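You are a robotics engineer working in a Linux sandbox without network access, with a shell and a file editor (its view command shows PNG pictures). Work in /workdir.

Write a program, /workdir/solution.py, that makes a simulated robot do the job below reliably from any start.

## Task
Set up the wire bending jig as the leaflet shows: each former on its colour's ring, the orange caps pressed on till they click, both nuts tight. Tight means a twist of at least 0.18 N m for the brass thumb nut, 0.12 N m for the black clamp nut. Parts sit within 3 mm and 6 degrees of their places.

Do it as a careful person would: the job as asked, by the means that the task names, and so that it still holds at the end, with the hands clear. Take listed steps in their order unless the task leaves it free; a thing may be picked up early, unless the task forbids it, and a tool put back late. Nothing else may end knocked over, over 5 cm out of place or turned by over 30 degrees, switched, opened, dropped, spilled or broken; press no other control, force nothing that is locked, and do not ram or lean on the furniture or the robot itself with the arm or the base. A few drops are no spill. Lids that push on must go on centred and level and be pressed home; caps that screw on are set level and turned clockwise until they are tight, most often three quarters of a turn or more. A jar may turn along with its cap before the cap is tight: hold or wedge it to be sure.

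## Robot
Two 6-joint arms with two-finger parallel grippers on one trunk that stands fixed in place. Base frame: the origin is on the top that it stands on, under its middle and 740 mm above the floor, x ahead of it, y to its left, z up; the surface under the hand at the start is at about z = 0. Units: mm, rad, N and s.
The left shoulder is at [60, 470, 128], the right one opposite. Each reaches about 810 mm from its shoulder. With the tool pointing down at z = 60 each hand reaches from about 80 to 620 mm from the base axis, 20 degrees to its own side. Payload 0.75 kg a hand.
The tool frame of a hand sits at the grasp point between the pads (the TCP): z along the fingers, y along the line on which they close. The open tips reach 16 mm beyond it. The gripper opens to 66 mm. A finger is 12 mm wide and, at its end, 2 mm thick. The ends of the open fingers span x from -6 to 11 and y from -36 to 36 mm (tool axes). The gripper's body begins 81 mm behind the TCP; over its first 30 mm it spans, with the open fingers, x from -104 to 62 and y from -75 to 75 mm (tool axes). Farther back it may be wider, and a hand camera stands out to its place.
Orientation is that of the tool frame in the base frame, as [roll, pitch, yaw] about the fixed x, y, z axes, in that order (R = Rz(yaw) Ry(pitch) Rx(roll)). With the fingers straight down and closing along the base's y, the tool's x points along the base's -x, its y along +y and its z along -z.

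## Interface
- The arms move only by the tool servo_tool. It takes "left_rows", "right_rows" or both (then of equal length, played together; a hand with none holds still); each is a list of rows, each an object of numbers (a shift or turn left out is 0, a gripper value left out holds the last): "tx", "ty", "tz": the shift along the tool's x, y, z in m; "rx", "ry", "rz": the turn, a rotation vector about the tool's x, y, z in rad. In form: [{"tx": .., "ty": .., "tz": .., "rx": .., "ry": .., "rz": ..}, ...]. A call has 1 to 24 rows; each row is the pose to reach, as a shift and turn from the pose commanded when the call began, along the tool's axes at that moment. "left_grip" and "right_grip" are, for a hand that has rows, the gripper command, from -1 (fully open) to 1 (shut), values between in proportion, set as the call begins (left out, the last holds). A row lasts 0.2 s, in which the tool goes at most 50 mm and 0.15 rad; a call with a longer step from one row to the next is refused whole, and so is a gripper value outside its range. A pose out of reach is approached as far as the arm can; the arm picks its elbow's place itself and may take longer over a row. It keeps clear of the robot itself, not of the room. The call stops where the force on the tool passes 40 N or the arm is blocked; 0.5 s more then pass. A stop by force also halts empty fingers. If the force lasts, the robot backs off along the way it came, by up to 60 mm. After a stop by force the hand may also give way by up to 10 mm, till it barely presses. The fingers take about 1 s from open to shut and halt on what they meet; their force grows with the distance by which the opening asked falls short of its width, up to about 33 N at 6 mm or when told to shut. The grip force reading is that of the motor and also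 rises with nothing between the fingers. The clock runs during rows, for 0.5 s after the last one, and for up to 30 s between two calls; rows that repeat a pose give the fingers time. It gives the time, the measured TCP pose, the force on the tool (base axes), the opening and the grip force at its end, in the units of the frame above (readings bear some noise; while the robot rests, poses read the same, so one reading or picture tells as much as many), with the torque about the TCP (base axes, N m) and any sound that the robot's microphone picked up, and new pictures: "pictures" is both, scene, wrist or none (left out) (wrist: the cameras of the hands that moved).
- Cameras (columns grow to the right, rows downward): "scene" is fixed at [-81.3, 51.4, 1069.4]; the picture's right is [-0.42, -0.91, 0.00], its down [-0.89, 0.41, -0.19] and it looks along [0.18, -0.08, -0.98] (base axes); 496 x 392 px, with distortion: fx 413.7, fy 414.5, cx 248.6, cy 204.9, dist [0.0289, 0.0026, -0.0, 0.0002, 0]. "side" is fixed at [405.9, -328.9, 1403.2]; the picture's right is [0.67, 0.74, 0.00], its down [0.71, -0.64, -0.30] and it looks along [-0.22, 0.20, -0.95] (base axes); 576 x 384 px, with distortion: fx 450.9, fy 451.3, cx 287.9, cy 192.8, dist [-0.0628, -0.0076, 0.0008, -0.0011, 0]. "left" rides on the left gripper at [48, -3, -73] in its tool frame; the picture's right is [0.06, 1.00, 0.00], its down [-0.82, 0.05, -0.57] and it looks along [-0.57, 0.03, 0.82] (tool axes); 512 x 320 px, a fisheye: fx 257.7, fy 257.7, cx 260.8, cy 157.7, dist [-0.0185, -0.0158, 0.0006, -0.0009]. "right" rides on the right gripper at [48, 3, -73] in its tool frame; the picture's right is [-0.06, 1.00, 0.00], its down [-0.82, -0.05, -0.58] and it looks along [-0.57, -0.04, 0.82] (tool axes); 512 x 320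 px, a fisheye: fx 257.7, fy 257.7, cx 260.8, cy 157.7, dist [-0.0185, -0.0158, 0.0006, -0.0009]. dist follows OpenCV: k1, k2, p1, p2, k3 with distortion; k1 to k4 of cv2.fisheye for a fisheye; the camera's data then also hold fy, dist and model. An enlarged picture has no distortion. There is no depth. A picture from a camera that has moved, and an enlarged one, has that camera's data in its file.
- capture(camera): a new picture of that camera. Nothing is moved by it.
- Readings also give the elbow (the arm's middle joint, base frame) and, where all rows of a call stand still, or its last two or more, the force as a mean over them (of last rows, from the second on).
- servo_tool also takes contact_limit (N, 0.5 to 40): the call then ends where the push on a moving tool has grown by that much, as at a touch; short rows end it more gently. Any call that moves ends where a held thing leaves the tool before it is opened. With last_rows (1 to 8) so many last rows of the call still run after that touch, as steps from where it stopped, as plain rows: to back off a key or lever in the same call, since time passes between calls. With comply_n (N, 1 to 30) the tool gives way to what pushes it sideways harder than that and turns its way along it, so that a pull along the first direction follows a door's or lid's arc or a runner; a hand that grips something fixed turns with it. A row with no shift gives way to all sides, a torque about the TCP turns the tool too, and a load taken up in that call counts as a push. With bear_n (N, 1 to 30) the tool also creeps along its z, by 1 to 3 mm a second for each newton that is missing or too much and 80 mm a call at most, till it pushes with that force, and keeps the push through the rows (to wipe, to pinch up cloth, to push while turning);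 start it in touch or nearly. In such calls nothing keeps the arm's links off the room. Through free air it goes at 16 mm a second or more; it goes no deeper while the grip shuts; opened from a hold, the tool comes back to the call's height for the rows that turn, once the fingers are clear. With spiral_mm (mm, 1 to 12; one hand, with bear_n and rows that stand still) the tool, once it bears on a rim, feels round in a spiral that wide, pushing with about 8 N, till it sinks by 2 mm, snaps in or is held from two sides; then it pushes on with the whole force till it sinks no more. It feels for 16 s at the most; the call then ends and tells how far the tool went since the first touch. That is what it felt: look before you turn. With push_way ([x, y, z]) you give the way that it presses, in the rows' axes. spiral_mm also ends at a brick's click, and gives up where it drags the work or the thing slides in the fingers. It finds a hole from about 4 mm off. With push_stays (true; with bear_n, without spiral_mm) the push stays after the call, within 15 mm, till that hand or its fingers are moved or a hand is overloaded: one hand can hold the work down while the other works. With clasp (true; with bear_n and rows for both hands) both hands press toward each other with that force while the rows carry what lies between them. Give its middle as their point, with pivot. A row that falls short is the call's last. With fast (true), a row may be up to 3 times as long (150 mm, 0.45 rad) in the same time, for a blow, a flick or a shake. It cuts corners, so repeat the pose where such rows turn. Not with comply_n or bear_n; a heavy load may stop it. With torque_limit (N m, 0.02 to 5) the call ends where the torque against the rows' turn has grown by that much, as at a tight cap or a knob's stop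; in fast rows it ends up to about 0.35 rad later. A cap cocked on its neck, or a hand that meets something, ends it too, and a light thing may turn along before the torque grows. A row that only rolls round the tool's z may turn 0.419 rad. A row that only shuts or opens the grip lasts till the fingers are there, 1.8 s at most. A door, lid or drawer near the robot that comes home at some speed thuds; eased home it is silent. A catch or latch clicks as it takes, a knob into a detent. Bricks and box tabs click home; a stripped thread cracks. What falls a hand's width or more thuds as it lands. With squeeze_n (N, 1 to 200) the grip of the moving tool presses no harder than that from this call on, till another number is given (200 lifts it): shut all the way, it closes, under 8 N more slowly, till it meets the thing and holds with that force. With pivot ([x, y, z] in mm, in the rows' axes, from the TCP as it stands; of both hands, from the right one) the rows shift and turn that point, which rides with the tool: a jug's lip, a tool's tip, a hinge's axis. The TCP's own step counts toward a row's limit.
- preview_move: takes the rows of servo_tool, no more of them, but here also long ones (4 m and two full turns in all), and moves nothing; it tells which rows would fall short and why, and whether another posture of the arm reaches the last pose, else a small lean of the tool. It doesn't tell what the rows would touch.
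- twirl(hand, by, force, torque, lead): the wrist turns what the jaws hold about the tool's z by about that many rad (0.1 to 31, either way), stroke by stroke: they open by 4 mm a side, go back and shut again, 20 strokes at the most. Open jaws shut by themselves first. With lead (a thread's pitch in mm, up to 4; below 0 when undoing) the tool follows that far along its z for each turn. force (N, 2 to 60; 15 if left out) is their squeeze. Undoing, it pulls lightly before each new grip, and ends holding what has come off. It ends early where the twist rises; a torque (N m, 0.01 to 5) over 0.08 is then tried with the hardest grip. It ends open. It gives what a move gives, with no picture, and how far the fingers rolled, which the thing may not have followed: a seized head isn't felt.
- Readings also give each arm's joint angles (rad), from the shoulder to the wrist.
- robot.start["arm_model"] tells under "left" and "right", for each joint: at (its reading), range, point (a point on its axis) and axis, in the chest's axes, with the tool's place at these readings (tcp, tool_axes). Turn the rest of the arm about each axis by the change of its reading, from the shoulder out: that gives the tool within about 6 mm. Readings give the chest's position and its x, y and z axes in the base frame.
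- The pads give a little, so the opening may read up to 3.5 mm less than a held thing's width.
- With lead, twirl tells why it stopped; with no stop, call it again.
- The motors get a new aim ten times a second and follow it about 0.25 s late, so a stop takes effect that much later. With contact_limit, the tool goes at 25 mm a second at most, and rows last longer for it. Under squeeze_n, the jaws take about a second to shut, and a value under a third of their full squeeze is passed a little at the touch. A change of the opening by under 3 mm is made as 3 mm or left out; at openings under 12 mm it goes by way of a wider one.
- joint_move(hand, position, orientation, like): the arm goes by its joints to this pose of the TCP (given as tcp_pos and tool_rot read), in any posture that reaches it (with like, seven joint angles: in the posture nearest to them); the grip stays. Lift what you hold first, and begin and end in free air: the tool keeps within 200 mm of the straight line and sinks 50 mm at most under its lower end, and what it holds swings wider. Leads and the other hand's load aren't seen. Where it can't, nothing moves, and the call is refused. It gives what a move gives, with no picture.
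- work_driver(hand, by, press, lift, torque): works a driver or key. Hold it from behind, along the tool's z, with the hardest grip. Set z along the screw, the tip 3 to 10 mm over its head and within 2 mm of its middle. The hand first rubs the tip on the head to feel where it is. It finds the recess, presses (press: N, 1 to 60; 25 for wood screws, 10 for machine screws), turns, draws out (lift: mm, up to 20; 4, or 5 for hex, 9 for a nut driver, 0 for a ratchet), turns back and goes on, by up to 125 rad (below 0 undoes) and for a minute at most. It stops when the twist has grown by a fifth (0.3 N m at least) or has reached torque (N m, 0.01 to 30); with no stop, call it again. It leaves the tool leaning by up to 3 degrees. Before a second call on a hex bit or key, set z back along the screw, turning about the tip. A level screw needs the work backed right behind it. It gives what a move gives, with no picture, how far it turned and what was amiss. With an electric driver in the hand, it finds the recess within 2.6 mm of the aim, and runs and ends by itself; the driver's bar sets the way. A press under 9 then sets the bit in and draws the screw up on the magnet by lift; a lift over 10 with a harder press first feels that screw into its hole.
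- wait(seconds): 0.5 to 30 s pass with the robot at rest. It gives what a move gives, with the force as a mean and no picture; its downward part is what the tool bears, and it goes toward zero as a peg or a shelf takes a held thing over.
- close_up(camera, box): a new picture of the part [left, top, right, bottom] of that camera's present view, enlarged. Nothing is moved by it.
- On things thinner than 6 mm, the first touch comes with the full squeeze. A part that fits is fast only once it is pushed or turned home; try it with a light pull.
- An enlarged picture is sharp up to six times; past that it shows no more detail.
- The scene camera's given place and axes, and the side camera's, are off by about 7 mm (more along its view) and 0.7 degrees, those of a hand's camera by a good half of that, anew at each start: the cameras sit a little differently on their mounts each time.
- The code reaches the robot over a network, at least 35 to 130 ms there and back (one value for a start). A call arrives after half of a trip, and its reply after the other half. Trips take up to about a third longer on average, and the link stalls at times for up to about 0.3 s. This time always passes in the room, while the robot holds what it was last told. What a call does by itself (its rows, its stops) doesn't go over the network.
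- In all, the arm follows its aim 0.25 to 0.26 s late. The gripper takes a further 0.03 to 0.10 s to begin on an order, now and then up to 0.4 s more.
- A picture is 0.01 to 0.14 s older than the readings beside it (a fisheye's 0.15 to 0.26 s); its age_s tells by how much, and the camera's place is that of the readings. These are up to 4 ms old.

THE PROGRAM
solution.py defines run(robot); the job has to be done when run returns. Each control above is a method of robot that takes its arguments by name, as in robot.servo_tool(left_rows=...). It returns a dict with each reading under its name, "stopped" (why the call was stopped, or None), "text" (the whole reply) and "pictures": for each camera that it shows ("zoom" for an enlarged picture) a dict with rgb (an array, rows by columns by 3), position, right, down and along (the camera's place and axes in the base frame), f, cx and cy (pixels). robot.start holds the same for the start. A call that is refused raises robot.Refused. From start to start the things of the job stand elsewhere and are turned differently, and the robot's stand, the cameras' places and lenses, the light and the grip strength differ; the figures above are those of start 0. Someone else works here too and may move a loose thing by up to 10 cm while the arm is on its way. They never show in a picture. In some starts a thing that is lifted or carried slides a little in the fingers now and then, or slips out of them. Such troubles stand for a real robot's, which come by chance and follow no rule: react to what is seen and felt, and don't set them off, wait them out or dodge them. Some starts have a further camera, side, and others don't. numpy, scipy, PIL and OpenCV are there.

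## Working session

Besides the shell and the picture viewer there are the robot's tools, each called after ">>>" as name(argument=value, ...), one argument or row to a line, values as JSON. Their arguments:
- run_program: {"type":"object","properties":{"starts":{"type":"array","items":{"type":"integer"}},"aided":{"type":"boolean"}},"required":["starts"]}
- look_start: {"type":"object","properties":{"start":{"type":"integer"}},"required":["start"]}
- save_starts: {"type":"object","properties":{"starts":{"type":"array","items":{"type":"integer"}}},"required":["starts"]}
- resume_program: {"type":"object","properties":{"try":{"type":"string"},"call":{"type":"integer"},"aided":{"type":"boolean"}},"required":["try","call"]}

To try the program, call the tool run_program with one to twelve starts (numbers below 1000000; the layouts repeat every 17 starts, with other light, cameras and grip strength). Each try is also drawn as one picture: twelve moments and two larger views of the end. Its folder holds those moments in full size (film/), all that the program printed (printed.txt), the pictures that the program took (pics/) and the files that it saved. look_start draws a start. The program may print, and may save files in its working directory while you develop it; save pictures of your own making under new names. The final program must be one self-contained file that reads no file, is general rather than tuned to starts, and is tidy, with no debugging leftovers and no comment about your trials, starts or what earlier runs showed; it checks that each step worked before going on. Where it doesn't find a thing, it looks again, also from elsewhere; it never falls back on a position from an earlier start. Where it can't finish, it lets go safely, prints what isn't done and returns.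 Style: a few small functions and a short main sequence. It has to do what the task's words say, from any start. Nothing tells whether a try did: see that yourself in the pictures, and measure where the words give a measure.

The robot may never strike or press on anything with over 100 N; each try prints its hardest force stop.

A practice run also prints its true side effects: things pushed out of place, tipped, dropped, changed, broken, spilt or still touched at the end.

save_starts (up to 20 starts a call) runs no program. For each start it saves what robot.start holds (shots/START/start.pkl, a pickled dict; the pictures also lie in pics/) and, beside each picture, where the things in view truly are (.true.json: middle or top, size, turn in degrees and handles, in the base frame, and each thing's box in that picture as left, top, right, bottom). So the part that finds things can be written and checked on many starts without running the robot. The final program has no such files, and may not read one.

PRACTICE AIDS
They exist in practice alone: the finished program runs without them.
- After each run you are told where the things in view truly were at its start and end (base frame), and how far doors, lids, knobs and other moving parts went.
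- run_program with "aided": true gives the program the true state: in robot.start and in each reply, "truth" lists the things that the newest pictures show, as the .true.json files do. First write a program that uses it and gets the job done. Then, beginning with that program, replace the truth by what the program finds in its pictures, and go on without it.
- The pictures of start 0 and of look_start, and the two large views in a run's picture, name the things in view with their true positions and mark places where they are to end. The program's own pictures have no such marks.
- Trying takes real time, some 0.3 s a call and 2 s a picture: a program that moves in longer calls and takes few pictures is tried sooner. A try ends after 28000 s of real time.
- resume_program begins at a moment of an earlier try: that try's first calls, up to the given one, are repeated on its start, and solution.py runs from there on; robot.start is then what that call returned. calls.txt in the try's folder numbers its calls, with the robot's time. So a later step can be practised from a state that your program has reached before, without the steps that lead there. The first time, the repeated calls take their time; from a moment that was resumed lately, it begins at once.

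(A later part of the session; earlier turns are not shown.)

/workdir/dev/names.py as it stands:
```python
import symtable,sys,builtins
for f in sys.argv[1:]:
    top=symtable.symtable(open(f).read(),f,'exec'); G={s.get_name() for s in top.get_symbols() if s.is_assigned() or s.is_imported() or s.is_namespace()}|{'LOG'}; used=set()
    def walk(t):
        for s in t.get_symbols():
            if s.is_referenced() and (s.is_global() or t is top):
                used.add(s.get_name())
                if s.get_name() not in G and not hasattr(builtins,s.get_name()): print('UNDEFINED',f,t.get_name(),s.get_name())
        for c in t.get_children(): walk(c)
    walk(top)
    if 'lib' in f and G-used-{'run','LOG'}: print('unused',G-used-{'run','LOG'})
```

>>> run_program(
  starts=[102,103,104,105,106,107,108,109,110,111,112,113],
)

```text
start 102: the program ran to its end; ended at 1521 s after 740 calls; force stops 0; side effects: none; picture: runs/025_start102/film.png
truly, at the start (base frame, mm): wire jig plate middle [230.0, -5.0, 35.0], turned -90.0 degrees; gold wire spool middle [370.0, 379.0, 22.0], turned -62.0 degrees; brown brake disc middle [296.0, 397.0, 15.0], turned -146.0 degrees; steel roller middle [234.0, 417.0, 12.0], turned 124.0 degrees; steel roller middle [167.0, 393.0, 7.0], turned 76.0 degrees; steel roller middle [262.0, 245.0, 17.0], turned -90.0 degrees; red former middle [347.0, -226.0, 20.0], turned 59.0 degrees; yellow former middle [381.0, -357.0, 10.0], turned 42.0 degrees; green former middle [341.0, -288.0, 20.0], turned -15.0 degrees; blue former middle [217.0, -427.0, 15.0], turned -29.0 degrees; purple former middle [320.0, -338.0, 20.0], turned -136.0 degrees; slotted wire guide middle [209.0, -282.0, 26.0], turned 2.0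 degrees; brass thumb nut middle [376.0, 249.0, 8.0], turned 53.0 degrees; orange axle cap middle [376.0, 191.0, 8.0], turned 57.0 degrees; orange axle cap middle [316.0, 207.0, 18.0], turned -76.0 degrees; orange axle cap middle [210.0, 245.0, 18.0], turned -90.0 degrees
truly, at the end (base frame, mm): wire jig plate middle [230.0, -5.0, 35.0], turned -90.0 degrees; gold wire spool middle [258.0, 125.0, 31.0], turned -69.0 degrees; brown brake disc middle [258.0, 125.0, 51.0], turned 177.0 degrees; steel roller middle [214.0, 29.0, 23.0], turned -171.0 degrees; steel roller middle [255.0, 3.0, 23.0], turned 135.0 degrees; steel roller middle [254.0, 53.0, 23.0], turned -39.0 degrees; red former middle [266.0, -67.0, 26.0], turned 15.0 degrees; yellow former middle [193.0, -87.0, 26.0], turned 106.0 degrees; green former middle [276.0, -131.0, 26.0], turned 6.0 degrees; blue former middle [228.0, -151.0, 26.0], turned -39.0 degrees; purple former middle [184.0, -33.0, 26.0], turned -156.0 degrees; slotted wire guide middle [190.0, 93.0, 32.0], turned -90.0 degrees; brass thumb nut middle [258.0, 125.0, 63.0], turned 170.0 degrees; orange axle cap middle [254.0, 53.0, 38.0], turned 127.0 degrees; orange axle cap middle [254.0, 3.0, 38.0], turned 167.0 degrees; orange axle cap middle [214.0, 29.0, 38.0], turned -32.0 degrees
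The jig is set up.

start 103: the program ran to its end; ended at 332 s after 161 calls; force stops 0; side effects: none; picture: runs/025_start103/film.png
truly, at the start (base frame, mm): wire jig plate middle [230.0, -55.0, 35.0], turned -90.0 degrees; gold wire spool middle [318.0, 313.0, 25.0], turned -90.0 degrees; brown brake disc middle [320.0, 247.0, 15.0], turned -90.0 degrees; steel roller middle [263.0, 376.0, 7.0], turned 81.0 degrees; steel roller middle [170.0, 321.0, 12.0], turned 4.0 degrees; steel roller middle [262.0, 195.0, 17.0], turned -90.0 degrees; red former middle [360.0, -303.0, 17.0], turned -91.0 degrees; yellow former middle [315.0, -366.0, 20.0], turned -87.0 degrees; green former middle [336.0, -468.0, 16.0], turned -144.0 degrees; blue former middle [247.0, -297.0, 20.0], turned -87.0 degrees; purple former middle [379.0, -429.0, 10.0], turned -176.0 degrees; slotted wire guide middle [237.0, -485.0, 16.0], turned -16.0 degrees; brass thumb nut middle [320.0, 187.0, 18.0], turned -90.0 degrees; orange axle cap middle [331.0, 372.0, 8.0], turned 53.0 degrees; orange axle cap middle [376.0, 202.0, 9.0], turned -85.0 degrees; orange axle cap middle [219.0, 333.0, 18.0], turned -51.0 degrees
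truly, at the end (base frame, mm): wire jig plate middle [230.0, -55.0, 35.0], turned -90.0 degrees; gold wire spool middle [318.0, 313.0, 25.0], turned -90.0 degrees; brown brake disc middle [320.0, 247.0, 15.0], turned -90.0 degrees; steel roller middle [263.0, 376.0, 7.0], turned 81.0 degrees; steel roller middle [170.0, 321.0, 12.0], turned 4.0 degrees; steel roller middle [262.0, 195.0, 17.0], turned -90.0 degrees; red former middle [360.0, -303.0, 17.0], turned -91.0 degrees; yellow former middle [315.0, -366.0, 20.0], turned -87.0 degrees; green former middle [336.0, -468.0, 16.0], turned -144.0 degrees; blue former middle [247.0, -297.0, 20.0], turned -87.0 degrees; purple former middle [379.0, -429.0, 10.0], turned -176.0 degrees; slotted wire guide middle [237.0, -485.0, 16.0], turned -16.0 degrees; brass thumb nut middle [320.0, 187.0, 18.0], turned -90.0 degrees; orange axle cap middle [331.0, 372.0, 8.0], turned 53.0 degrees; orange axle cap middle [376.0, 202.0, 9.0], turned -85.0 degrees; orange axle cap middle [219.0, 333.0, 18.0], turned -51.0 degrees
Trying the black clamp nut again: no way was found to take it.
Trying the black clamp nut again: no way was found to take it.
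Trying the black clamp nut again: no way was found to take it.
Trying the black clamp nut again: no way was found to take it.
Trying the black clamp nut again: no way was found to take it.
Trying the black clamp nut again: no way was found to take it.
Trying the black clamp nut again: no way was found to take it.
Trying the black clamp nut again: no way was found to take it.
Trying the black clamp nut again: no way was found to take it.
Trying the black clamp nut again: no way was found to take it.
Stopped: the black clamp nut could not be fitted. Not fitted: black clamp nut, slotted wire guide, steel roller, steel roller, steel roller, orange axle cap, orange axle cap, orange axle cap, purple former, blue former, green former, yellow former, red former, gold wire spool, brown brake disc, brass thumb nut

start 104: the program ran to its end; ended at 55 s after 32 calls; force stops 0; side effects: none; picture: runs/025_start104/film.png
truly, at the start (base frame, mm): wire jig plate middle [330.0, -5.0, 35.0], turned -90.0 degrees; gold wire spool middle [479.0, 426.0, 15.0], turned 92.0 degrees; brown brake disc middle [275.0, 426.0, 5.0], turned -88.0 degrees; steel roller middle [321.0, 427.0, 7.0], turned 64.0 degrees; steel roller middle [424.0, 360.0, 17.0], turned -62.0 degrees; steel roller middle [456.0, 237.0, 17.0], turned -174.0 degrees; red former middle [420.0, -253.0, 20.0], turned -90.0 degrees; yellow former middle [422.0, -323.0, 20.0], turned -90.0 degrees; green former middle [448.0, -402.0, 20.0], turned -161.0 degrees; blue former middle [365.0, -411.0, 20.0], turned 1.0 degrees; purple former middle [487.0, -357.0, 9.0], turned 94.0 degrees; slotted wire guide middle [310.0, -280.0, 26.0], turned 0.0 degrees; brass thumb nut middle [481.0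, 301.0, 8.0], turned 25.0 degrees; orange axle cap middle [411.0, 416.0, 8.0], turned 47.0 degrees; orange axle cap middle [417.0, 242.0, 18.0], turned 163.0 degrees; orange axle cap middle [371.0, 423.0, 8.0], turned -25.0 degrees
truly, at the end (base frame, mm): wire jig plate middle [330.0, -5.0, 35.0], turned -90.0 degrees; gold wire spool middle [479.0, 426.0, 15.0], turned 92.0 degrees; brown brake disc middle [275.0, 426.0, 5.0], turned -88.0 degrees; steel roller middle [321.0, 427.0, 7.0], turned 64.0 degrees; steel roller middle [424.0, 360.0, 17.0], turned -62.0 degrees; steel roller middle [456.0, 237.0, 17.0], turned -174.0 degrees; red former middle [420.0, -253.0, 20.0], turned -90.0 degrees; yellow former middle [422.0, -323.0, 20.0], turned -90.0 degrees; green former middle [448.0, -402.0, 20.0], turned -161.0 degrees; blue former middle [365.0, -411.0, 20.0], turned 1.0 degrees; purple former middle [487.0, -357.0, 9.0], turned 94.0 degrees; slotted wire guide middle [310.0, -280.0, 26.0], turned 0.0 degrees; brass thumb nut middle [481.0, 301.0, 8.0], turned 25.0 degrees; orange axle cap middle [411.0, 416.0, 8.0], turned 47.0 degrees; orange axle cap middle [417.0, 242.0, 18.0], turned 163.0 degrees; orange axle cap middle [371.0, 423.0, 8.0], turned -25.0 degrees
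Stopped: the right arm did not get where it was sent. Not fitted: black clamp nut, slotted wire guide, steel roller, steel roller, steel roller, orange axle cap, orange axle cap, orange axle cap, purple former, blue former, green former, yellow former, red former, gold wire spool, brown brake disc, brass thumb nut

start 105: the program ran to its end; ended at 1831 s after 864 calls; force stops 0; side effects: none; picture: runs/025_start105/film.png
truly, at the start (base frame, mm): wire jig plate middle [280.0, -105.0, 35.0], turned -90.0 degrees; gold wire spool middle [368.0, 263.0, 25.0], turned -90.0 degrees; brown brake disc middle [224.0, 315.0, 11.0], turned -130.0 degrees; steel roller middle [293.0, 326.0, 7.0], turned -62.0 degrees; steel roller middle [387.0, 325.0, 7.0], turned 65.0 degrees; steel roller middle [312.0, 145.0, 17.0], turned -90.0 degrees; red former middle [370.0, -353.0, 20.0], turned -90.0 degrees; yellow former middle [245.0, -537.0, 10.0], turned 108.0 degrees; green former middle [341.0, -527.0, 16.0], turned 10.0 degrees; blue former middle [429.0, -329.0, 10.0], turned -107.0 degrees; purple former middle [357.0, -439.0, 20.0], turned 59.0 degrees; slotted wire guide middle [260.0, -380.0, 26.0], turned 0.0 degrees; brass thumb nut middle [431.0, 259.0, 8.0], turned 177.0 degrees; orange axle cap middle [260.0, 265.0, 18.0], turned -90.0 degrees; orange axle cap middle [407.0, 208.0, 18.0], turned -129.0 degrees; orange axle cap middle [431.0, 149.0, 8.0], turned 175.0 degrees
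truly, at the end (base frame, mm): wire jig plate middle [280.0, -105.0, 35.0], turned -90.0 degrees; gold wire spool middle [308.0, 25.0, 31.0], turned 35.0 degrees; brown brake disc middle [308.0, 26.0, 51.0], turned -14.0 degrees; steel roller middle [304.0, -97.0, 23.0], turned 148.0 degrees; steel roller middle [264.0, -71.0, 23.0], turned -71.0 degrees; steel roller middle [304.0, -47.0, 23.0], turned 70.0 degrees; red former middle [317.0, -167.0, 26.0], turned -64.0 degrees; yellow former middle [243.0, -187.0, 26.0], turned -92.0 degrees; green former middle [326.0, -231.0, 26.0], turned 12.0 degrees; blue former middle [279.0, -251.0, 26.0], turned -44.0 degrees; purple former middle [234.0, -132.0, 26.0], turned 105.0 degrees; slotted wire guide middle [240.0, -7.0, 32.0], turned -90.0 degrees; brass thumb nut middle [308.0, 25.0, 63.0], turned -110.0 degrees; orange axle cap middle [304.0, -97.0, 38.0], turned 54.0 degrees; orange axle cap middle [304.0, -47.0, 38.0], turned 38.0 degrees; orange axle cap middle [264.0, -71.0, 38.0], turned 157.0 degrees
Trying the orange axle cap again: it was not seen in the fingers.
Trying the brass thumb nut again: the left arm was stopped in row 5 (left hand): the held thing left the tool; the commanded pose is now the measured one.
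The jig is set up.

start 106: the program ran to its end; ended at 970 s after 396 calls; force stops 0; side effects: none; picture: runs/025_start106/film.png
truly, at the start (base frame, mm): wire jig plate middle [280.0, -5.0, 35.0], turned -90.0 degrees; gold wire spool middle [398.0, 422.0, 21.0], turned 74.0 degrees; brown brake disc middle [370.0, 297.0, 15.0], turned -90.0 degrees; steel roller middle [214.0, 411.0, 7.0], turned -97.0 degrees; steel roller middle [313.0, 381.0, 17.0], turned 91.0 degrees; steel roller middle [312.0, 245.0, 17.0], turned -90.0 degrees; red former middle [428.0, -284.0, 16.0], turned -5.0 degrees; yellow former middle [372.0, -323.0, 20.0], turned -90.0 degrees; green former middle [418.0, -392.0, 17.0], turned 127.0 degrees; blue former middle [308.0, -250.0, 20.0], turned -90.0 degrees; purple former middle [367.0, -431.0, 10.0], turned 114.0 degrees; slotted wire guide middle [372.0, -180.0, 7.0], turned 82.0 degrees; brass thumb nut middle [370.0, 237.0, 18.0], turned -90.0 degrees; orange axle cap middle [217.0, 371.0, 8.0], turned -113.0 degrees; orange axle cap middle [260.0, 305.0, 18.0], turned -90.0 degrees; orange axle cap middle [434.0, 304.0, 8.0], turned -67.0 degrees
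truly, at the end (base frame, mm): wire jig plate middle [280.0, -5.0, 35.0], turned -90.0 degrees; gold wire spool middle [398.0, 422.0, 21.0], turned 74.0 degrees; brown brake disc middle [370.0, 297.0, 15.0], turned -90.0 degrees; steel roller middle [214.0, 411.0, 7.0], turned -97.0 degrees; steel roller middle [313.0, 381.0, 17.0], turned 91.0 degrees; steel roller middle [312.0, 245.0, 17.0], turned -90.0 degrees; red former middle [428.0, -284.0, 16.0], turned -5.0 degrees; yellow former middle [372.0, -323.0, 20.0], turned -90.0 degrees; green former middle [418.0, -392.0, 17.0], turned 127.0 degrees; blue former middle [308.0, -250.0, 20.0], turned -90.0 degrees; purple former middle [367.0, -431.0, 10.0], turned 114.0 degrees; slotted wire guide middle [143.0, -151.0, 7.0], turned 120.0 degrees; brass thumb nut middle [370.0, 237.0, 18.0], turned -90.0 degrees; orange axle cap middle [217.0, 371.0, 8.0], turned -113.0 degrees; orange axle cap middle [260.0, 305.0, 18.0], turned -90.0 degrees; orange axle cap middle [434.0, 304.0, 8.0], turned -67.0 degrees
Stopped: the slotted wire guide could not be fitted. Not fitted: slotted wire guide, steel roller, steel roller, steel roller, orange axle cap, orange axle cap, orange axle cap, purple former, blue former, green former, yellow former, red former, gold wire spool, brown brake disc, brass thumb nut

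start 107: the program ran to its end; ended at 1851 s after 894 calls; force stops 0; side effects: none; picture: runs/025_start107/film.png
truly, at the start (base frame, mm): wire jig plate middle [230.0, -5.0, 35.0], turned -90.0 degrees; gold wire spool middle [373.0, 393.0, 22.0], turned 89.0 degrees; brown brake disc middle [320.0, 297.0, 15.0], turned -90.0 degrees; steel roller middle [207.0, 415.0, 13.0], turned 89.0 degrees; steel roller middle [262.0, 305.0, 17.0], turned -90.0 degrees; steel roller middle [265.0, 400.0, 17.0], turned 90.0 degrees; red former middle [372.0, -235.0, 17.0], turned -116.0 degrees; yellow former middle [322.0, -323.0, 20.0], turned -90.0 degrees; green former middle [373.0, -437.0, 10.0], turned 21.0 degrees; blue former middle [258.0, -250.0, 20.0], turned -90.0 degrees; purple former middle [383.0, -359.0, 9.0], turned 95.0 degrees; slotted wire guide middle [370.0, -308.0, 16.0], turned 6.0 degrees; brass thumb nut middle [381.0, 243.0, 8.0], turned -169.0 degrees; orange axle cap middle [210.0, 365.0, 18.0], turned -90.0 degrees; orange axle cap middle [320.0, 188.0, 9.0], turned -4.0 degrees; orange axle cap middle [210.0, 245.0, 18.0], turned -90.0 degrees
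truly, at the end (base frame, mm): wire jig plate middle [230.0, -5.0, 35.0], turned -90.0 degrees; gold wire spool middle [258.0, 125.0, 31.0], turned -37.0 degrees; brown brake disc middle [257.0, 126.0, 51.0], turned -118.0 degrees; steel roller middle [214.0, 29.0, 23.0], turned -176.0 degrees; steel roller middle [254.0, 53.0, 23.0], turned -11.0 degrees; steel roller middle [254.0, 4.0, 23.0], turned 163.0 degrees; red former middle [266.0, -67.0, 26.0], turned 75.0 degrees; yellow former middle [192.0, -86.0, 26.0], turned -65.0 degrees; green former middle [276.0, -130.0, 26.0], turned 53.0 degrees; blue former middle [228.0, -150.0, 26.0], turned -70.0 degrees; purple former middle [184.0, -33.0, 26.0], turned 123.0 degrees; slotted wire guide middle [190.0, 93.0, 32.0], turned -90.0 degrees; brass thumb nut middle [258.0, 125.0, 63.0], turned 83.0 degrees; orange axle cap middle [214.0, 29.0, 38.0], turned -2.0 degrees; orange axle cap middle [254.0, 53.0, 38.0], turned 37.0 degrees; orange axle cap middle [254.0, 3.0, 38.0], turned 14.0 degrees
Trying the steel roller again: the fingers missed it.
The jig is set up.

start 108: the program ran to its end; ended at 1458 s after 723 calls; force stops 0; side effects: none; picture: runs/025_start108/film.png
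truly, at the start (base frame, mm): wire jig plate middle [330.0, -5.0, 35.0], turned -90.0 degrees; gold wire spool middle [443.0, 365.0, 25.0], turned 114.0 degrees; brown brake disc middle [472.0, 226.0, 11.0], turned -109.0 degrees; steel roller middle [287.0, 417.0, 12.0], turned 47.0 degrees; steel roller middle [469.0, 279.0, 13.0], turned -177.0 degrees; steel roller middle [362.0, 245.0, 17.0], turned -90.0 degrees; red former middle [408.0, -253.0, 20.0], turned -94.0 degrees; yellow former middle [299.0, -417.0, 17.0], turned 166.0 degrees; green former middle [399.0, -405.0, 20.0], turned -119.0 degrees; blue former middle [453.0, -428.0, 10.0], turned 135.0 degrees; purple former middle [474.0, -257.0, 10.0], turned -1.0 degrees; slotted wire guide middle [297.0, -273.0, 26.0], turned -4.0 degrees; brass thumb nut middle [420.0, 237.0, 18.0], turned -90.0 degrees; orange axle cap middle [384.0, 421.0, 8.0], turned 24.0 degrees; orange axle cap middle [339.0, 422.0, 8.0], turned 88.0 degrees; orange axle cap middle [310.0, 245.0, 18.0], turned -90.0 degrees
truly, at the end (base frame, mm): wire jig plate middle [330.0, -5.0, 35.0], turned -90.0 degrees; gold wire spool middle [359.0, 125.0, 31.0], turned 52.0 degrees; brown brake disc middle [358.0, 126.0, 51.0], turned 122.0 degrees; steel roller middle [354.0, 3.0, 23.0], turned 15.0 degrees; steel roller middle [354.0, 53.0, 23.0], turned 114.0 degrees; steel roller middle [314.0, 29.0, 23.0], turned 3.0 degrees; red former middle [366.0, -67.0, 26.0], turned 145.0 degrees; yellow former middle [292.0, -87.0, 26.0], turned -115.0 degrees; green former middle [376.0, -131.0, 26.0], turned 143.0 degrees; blue former middle [328.0, -150.0, 26.0], turned -86.0 degrees; purple former middle [284.0, -33.0,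 26.0], turned 17.0 degrees; slotted wire guide middle [290.0, 93.0, 32.0], turned -90.0 degrees; brass thumb nut middle [358.0, 125.0, 63.0], turned -122.0 degrees; orange axle cap middle [314.0, 29.0, 38.0], turned 140.0 degrees; orange axle cap middle [354.0, 3.0, 38.0], turned -132.0 degrees; orange axle cap middle [354.0, 53.0, 38.0], turned 23.0 degrees
The jig is set up.

start 109: the program ran to its end; ended at 1675 s after 819 calls; force stops 0; side effects: none; picture: runs/025_start109/film.png
truly, at the start (base frame, mm): wire jig plate middle [230.0, -105.0, 35.0], turned -90.0 degrees; gold wire spool middle [318.0, 263.0, 25.0], turned -90.0 degrees; brown brake disc middle [378.0, 191.0, 5.0], turned 8.0 degrees; steel roller middle [252.0, 303.0, 17.0], turned -141.0 degrees; steel roller middle [375.0, 283.0, 7.0], turned 117.0 degrees; steel roller middle [262.0, 145.0, 17.0], turned -90.0 degrees; red former middle [366.0, -328.0, 18.0], turned 159.0 degrees; yellow former middle [377.0, -420.0, 15.0], turned 129.0 degrees; green former middle [371.0, -480.0, 16.0], turned 75.0 degrees; blue former middle [258.0, -350.0, 20.0], turned -90.0 degrees; purple former middle [317.0, -490.0, 20.0], turned -1.0 degrees; slotted wire guide middle [210.0, -380.0, 26.0], turned 0.0 degrees; brass thumb nut middle [367.0, 131.0, 14.0], turned -25.0 degrees; orange axle cap middle [209.0, 294.0, 18.0], turned -44.0 degrees; orange axle cap middle [166.0, 320.0, 8.0], turned 31.0 degrees; orange axle cap middle [210.0, 145.0, 18.0], turned -90.0 degrees
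truly, at the end (base frame, mm): wire jig plate middle [230.0, -105.0, 35.0], turned -90.0 degrees; gold wire spool middle [258.0, 25.0, 31.0], turned 127.0 degrees; brown brake disc middle [258.0, 25.0, 51.0], turned -144.0 degrees; steel roller middle [214.0, -71.0, 23.0], turned 59.0 degrees; steel roller middle [254.0, -47.0, 23.0], turned -65.0 degrees; steel roller middle [254.0, -97.0, 23.0], turned 0.0 degrees; red former middle [265.0, -167.0, 26.0], turned 2.0 degrees; yellow former middle [191.0, -187.0, 26.0], turned 168.0 degrees; green former middle [276.0, -231.0, 26.0], turned 54.0 degrees; blue former middle [228.0, -251.0, 26.0], turned -58.0 degrees; purple former middle [184.0, -133.0, 26.0], turned 78.0 degrees; slotted wire guide middle [190.0, -7.0, 32.0], turned -90.0 degrees; brass thumb nut middle [258.0, 25.0, 63.0], turned -176.0 degrees; orange axle cap middle [214.0, -71.0, 38.0], turned 170.0 degrees; orange axle cap middle [254.0, -97.0, 38.0], turned -139.0 degrees; orange axle cap middle [254.0, -47.0, 38.0], turned 127.0 degrees
Trying the brass thumb nut again: the left arm was stopped in row 6 (left hand): the held thing left the tool; the commanded pose is now the measured one.
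The jig is set up.

start 110: the program ran to its end; ended at 1768 s after 882 calls; force stops 0; side effects: none; picture: runs/025_start110/film.png
truly, at the start (base frame, mm): wire jig plate middle [230.0, -5.0, 35.0], turned -90.0 degrees; gold wire spool middle [318.0, 363.0, 25.0], turned -90.0 degrees; brown brake disc middle [320.0, 297.0, 15.0], turned -90.0 degrees; steel roller middle [198.0, 421.0, 7.0], turned 161.0 degrees; steel roller middle [262.0, 385.0, 17.0], turned 6.0 degrees; steel roller middle [366.0, 199.0, 13.0], turned -19.0 degrees; red former middle [365.0, -194.0, 17.0], turned 64.0 degrees; yellow former middle [214.0, -427.0, 10.0], turned -5.0 degrees; green former middle [378.0, -397.0, 15.0], turned -50.0 degrees; blue former middle [316.0, -294.0, 20.0], turned -126.0 degrees; purple former middle [302.0, -391.0, 20.0], turned 53.0 degrees; slotted wire guide middle [397.0, -315.0, 7.0], turned -45.0 degrees; brass thumb nut middle [320.0, 237.0, 18.0], turned -90.0 degrees; orange axle cap middle [210.0, 365.0, 18.0], turned -90.0 degrees; orange axle cap middle [259.0, 426.0, 8.0], turned 47.0 degrees; orange axle cap middle [210.0, 245.0, 18.0], turned -90.0 degrees
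truly, at the end (base frame, mm): wire jig plate middle [230.0, -5.0, 35.0], turned -90.0 degrees; gold wire spool middle [258.0, 125.0, 31.0], turned -134.0 degrees; brown brake disc middle [258.0, 126.0, 51.0], turned -107.0 degrees; steel roller middle [253.0, 3.0, 23.0], turned -97.0 degrees; steel roller middle [214.0, 29.0, 23.0], turned 38.0 degrees; steel roller middle [254.0, 53.0, 23.0], turned -162.0 degrees; red former middle [266.0, -67.0, 26.0], turned -120.0 degrees; yellow former middle [192.0, -87.0, 26.0], turned -96.0 degrees; green former middle [276.0, -131.0, 26.0], turned 3.0 degrees; blue former middle [228.0, -151.0, 26.0], turned -106.0 degrees; purple former middle [184.0, -33.0, 26.0], turned 68.0 degrees; slotted wire guide middle [190.0, 93.0, 32.0], turned -90.0 degrees; brass thumb nut middle [258.0, 125.0, 63.0], turned -128.0 degrees; orange axle cap middle [254.0, 53.0, 38.0], turned -88.0 degrees; orange axle cap middle [214.0, 29.0, 38.0], turned 144.0 degrees; orange axle cap middle [254.0, 3.0, 38.0], turned 0.0 degrees
The jig is set up.

start 111: the program ran to its end; ended at 1964 s after 935 calls; force stops 0; side effects: none; picture: runs/025_start111/film.png
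truly, at the start (base frame, mm): wire jig plate middle [230.0, -105.0, 35.0], turned -90.0 degrees; gold wire spool middle [318.0, 263.0, 25.0], turned -90.0 degrees; brown brake disc middle [377.0, 97.0, 5.0], turned -159.0 degrees; steel roller middle [262.0, 265.0, 17.0], turned -90.0 degrees; steel roller middle [337.0, 320.0, 7.0], turned 14.0 degrees; steel roller middle [328.0, 161.0, 17.0], turned -2.0 degrees; red former middle [317.0, -351.0, 20.0], turned -86.0 degrees; yellow former middle [326.0, -475.0, 20.0], turned -69.0 degrees; green former middle [308.0, -532.0, 10.0], turned -158.0 degrees; blue former middle [254.0, -353.0, 20.0], turned -86.0 degrees; purple former middle [385.0, -345.0, 9.0], turned 90.0 degrees; slotted wire guide middle [185.0, -559.0, 7.0], turned -21.0 degrees; brass thumb nut middle [229.0, 317.0, 10.0], turned 172.0 degrees; orange axle cap middle [137.0, 305.0, 9.0], turned 81.0 degrees; orange axle cap middle [379.0, 144.0, 8.0], turned -1.0 degrees; orange axle cap middle [381.0, 182.0, 8.0], turned 126.0 degrees
truly, at the end (base frame, mm): wire jig plate middle [230.0, -105.0, 35.0], turned -90.0 degrees; gold wire spool middle [258.0, 25.0, 31.0], turned 110.0 degrees; brown brake disc middle [258.0, 25.0, 51.0], turned -125.0 degrees; steel roller middle [214.0, -72.0, 23.0], turned 82.0 degrees; steel roller middle [254.0, -97.0, 23.0], turned -143.0 degrees; steel roller middle [254.0, -47.0, 23.0], turned 166.0 degrees; red former middle [266.0, -167.0, 26.0], turned -66.0 degrees; yellow former middle [192.0, -187.0, 26.0], turned -15.0 degrees; green former middle [275.0, -232.0, 26.0], turned -42.0 degrees; blue former middle [228.0, -251.0, 26.0], turned -73.0 degrees; purple former middle [184.0, -133.0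, 26.0], turned 96.0 degrees; slotted wire guide middle [190.0, -7.0, 32.0], turned -89.0 degrees; brass thumb nut middle [258.0, 25.0, 63.0], turned 60.0 degrees; orange axle cap middle [214.0, -71.0, 38.0], turned 168.0 degrees; orange axle cap middle [254.0, -47.0, 38.0], turned -10.0 degrees; orange axle cap middle [254.0, -97.0, 38.0], turned -145.0 degrees
The jig is set up.

start 112: the program ran to its end; ended at 1596 s after 806 calls; force stops 0; side effects: none; picture: runs/025_start112/film.png
truly, at the start (base frame, mm): wire jig plate middle [330.0, -105.0, 35.0], turned -90.0 degrees; gold wire spool middle [307.0, 330.0, 21.0], turned -120.0 degrees; brown brake disc middle [465.0, 299.0, 12.0], turned 81.0 degrees; steel roller middle [469.0, 163.0, 7.0], turned 125.0 degrees; steel roller middle [356.0, 212.0, 17.0], turned -92.0 degrees; steel roller middle [469.0, 235.0, 7.0], turned -122.0 degrees; red former middle [424.0, -346.0, 20.0], turned -93.0 degrees; yellow former middle [429.0, -483.0, 20.0], turned 114.0 degrees; green former middle [481.0, -372.0, 10.0], turned -122.0 degrees; blue former middle [328.0, -515.0, 15.0], turned -123.0 degrees; purple former middle [471.0, -431.0, 10.0], turned 60.0 degrees; slotted wire guide middle [283.0, -532.0, 16.0], turned 141.0 degrees; brass thumb nut middle [432.0, 111.0, 18.0], turned -141.0 degrees; orange axle cap middle [416.0, 320.0, 8.0], turned -22.0 degrees; orange axle cap middle [414.0, 268.0, 18.0], turned 56.0 degrees; orange axle cap middle [302.0, 154.0, 18.0], turned -92.0 degrees
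truly, at the end (base frame, mm): wire jig plate middle [330.0, -105.0, 35.0], turned -90.0 degrees; gold wire spool middle [358.0, 25.0, 31.0], turned -124.0 degrees; brown brake disc middle [358.0, 26.0, 51.0], turned -101.0 degrees; steel roller middle [354.0, -96.0, 23.0], turned 71.0 degrees; steel roller middle [314.0, -71.0, 23.0], turned -16.0 degrees; steel roller middle [354.0, -47.0, 23.0], turned -178.0 degrees; red former middle [366.0, -167.0, 26.0], turned -75.0 degrees; yellow former middle [292.0, -187.0, 26.0], turned 172.0 degrees; green former middle [376.0, -231.0, 26.0], turned -132.0 degrees; blue former middle [328.0, -251.0, 26.0], turned -81.0 degrees; purple former middle [284.0, -133.0, 26.0], turned 65.0 degrees; slotted wire guide middle [290.0, -7.0, 32.0], turned -90.0 degrees; brass thumb nut middle [358.0, 25.0, 63.0], turned 177.0 degrees; orange axle cap middle [314.0, -71.0, 38.0], turned -173.0 degrees; orange axle cap middle [354.0, -97.0, 38.0], turned -60.0 degrees; orange axle cap middle [354.0, -47.0, 38.0], turned -32.0 degrees
Trying the orange axle cap again: it is no longer where it was.
The jig is set up.

start 113: the program ran to its end; ended at 1803 s after 890 calls; force stops 0; side effects: none; picture: runs/025_start113/film.png
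truly, at the start (base frame, mm): wire jig plate middle [230.0, -5.0, 35.0], turned -90.0 degrees; gold wire spool middle [265.0, 396.0, 25.0], turned -13.0 degrees; brown brake disc middle [320.0, 297.0, 15.0], turned -90.0 degrees; steel roller middle [378.0, 390.0, 7.0], turned -81.0 degrees; steel roller middle [370.0, 251.0, 12.0], turned 62.0 degrees; steel roller middle [349.0, 192.0, 7.0], turned -146.0 degrees; red former middle [320.0, -253.0, 20.0], turned -90.0 degrees; yellow former middle [270.0, -436.0, 10.0], turned -70.0 degrees; green former middle [378.0, -396.0, 10.0], turned -122.0 degrees; blue former middle [373.0, -291.0, 10.0], turned 28.0 degrees; purple former middle [345.0, -197.0, 10.0], turned 32.0 degrees; slotted wire guide middle [181.0, -447.0, 7.0], turned 0.0 degrees; brass thumb nut middle [371.0, 303.0, 10.0], turned -14.0 degrees; orange axle cap middle [210.0, 365.0, 18.0], turned -90.0 degrees; orange axle cap middle [164.0, 402.0, 9.0], turned -101.0 degrees; orange axle cap middle [210.0, 245.0, 18.0], turned -90.0 degrees
truly, at the end (base frame, mm): wire jig plate middle [230.0, -5.0, 35.0], turned -90.0 degrees; gold wire spool middle [258.0, 125.0, 31.0], turned -55.0 degrees; brown brake disc middle [258.0, 125.0, 51.0], turned -115.0 degrees; steel roller middle [254.0, 53.0, 23.0], turned -38.0 degrees; steel roller middle [214.0, 29.0, 23.0], turned 72.0 degrees; steel roller middle [254.0, 3.0, 23.0], turned -35.0 degrees; red former middle [266.0, -67.0, 26.0], turned -146.0 degrees; yellow former middle [192.0, -87.0, 26.0], turned -91.0 degrees; green former middle [276.0, -131.0, 26.0], turned -49.0 degrees; blue former middle [228.0, -151.0, 26.0], turned -83.0 degrees; purple former middle [184.0, -33.0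, 26.0], turned -28.0 degrees; slotted wire guide middle [190.0, 93.0, 32.0], turned -89.0 degrees; brass thumb nut middle [258.0, 125.0, 63.0], turned -71.0 degrees; orange axle cap middle [214.0, 29.0, 38.0], turned -97.0 degrees; orange axle cap middle [254.0, 53.0, 38.0], turned 153.0 degrees; orange axle cap middle [254.0, 3.0, 38.0], turned 11.0 degrees
Trying the steel roller again: the fingers missed it.
The jig is set up.
```

```bash
cd /workdir; ls; ls src dev; wc -l src/*.py solution.py; ls runs | tail -30; cat build.sh
```

```text
build.sh
dev
pics
runs
shots
solution.py
src
start0
dev:
an1.py
an10.py
an11.py
an12.py
an13.py
an14.py
an15.py
an16.py
an2.py
an3.py
an4.py
an5.py
an6.py
an7.py
an8.py
an9.py
bl.py
bm
bm.py
c1.py
c2.py
c3.py
c4.py
c5.py
cal.pkl
ed.py
exp_collect.py
exp_prev.py
explib.py
fing.py
fits.pkl
fr.py
fr2.py
g.sh
h1.py
h2.pkl
h2.py
hb.pkl
hb.py
hb2.py
held.pkl
hook.py
hook2.py
lib.py
lib0.py
logs.py
m1.png
m2.png
m3.png
mkb.py
mkset.py
moves.pkl
names.py
nuts.pkl
o5.txt
p11.py
p12.py
p13.py
plate.png
platemap.py
plot.py
pm2.py
rollers.pkl
rollers1.pkl
set
show.py
sp.py
src020
sum.py
svside.pkl
t1.py
t10.py
t11.py
t12.py
t13.py
t14.py
t2.py
t3.py
t4.py
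t5.py
t6.py
t7.py
t8.py
t9.py
track.py
truth.py
tw.py
v.png
v2.png
vh.py
vl.py
vw.py
x.py
xdrop.py
xside.py

src:
a_base.py
b_sight.py
c_parts.py
d_arm.py
e_plan.py
f_start.py
g_find.py
h_job.py
   116 src/a_base.py
   232 src/b_sight.py
   251 src/c_parts.py
   229 src/d_arm.py
   232 src/e_plan.py
    80 src/f_start.py
   149 src/g_find.py
   288 src/h_job.py
  1566 solution.py
  3143 total
022_start44
022_start45
022_start48
022_start51
022_start54
022_start57
023_start1
023_start10
023_start13
023_start16
023_start4
023_start7
024_start40
024_start44
024_start47
024_start48
024_start54
024_start7
025_start102
025_start103
025_start104
025_start105
025_start106
025_start107
025_start108
025_start109
025_start110
025_start111
025_start112
025_start113
#!/bin/bash
# ./build.sh            -> final program;  ./build.sh dev [extra.py] -> with logging hook
cd /workdir
if [ "$1" = dev ]; then (echo 'import os; os.environ["OPENBLAS_NUM_THREADS"]="1"'; cat src/*.py $2 dev/hook.py; cat dev/hook2.py 2>/dev/null) > solution.py; else cat src/*.py | grep -v '# DEV$' > solution.py; fi
cat src/*.py | grep -v '# DEV$' > dev/lib.py; python3 -c "import ast;ast.parse(open('solution.py').read());ast.parse(open('dev/lib.py').read())"
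python3 dev/names.py solution.py dev/lib.py
```

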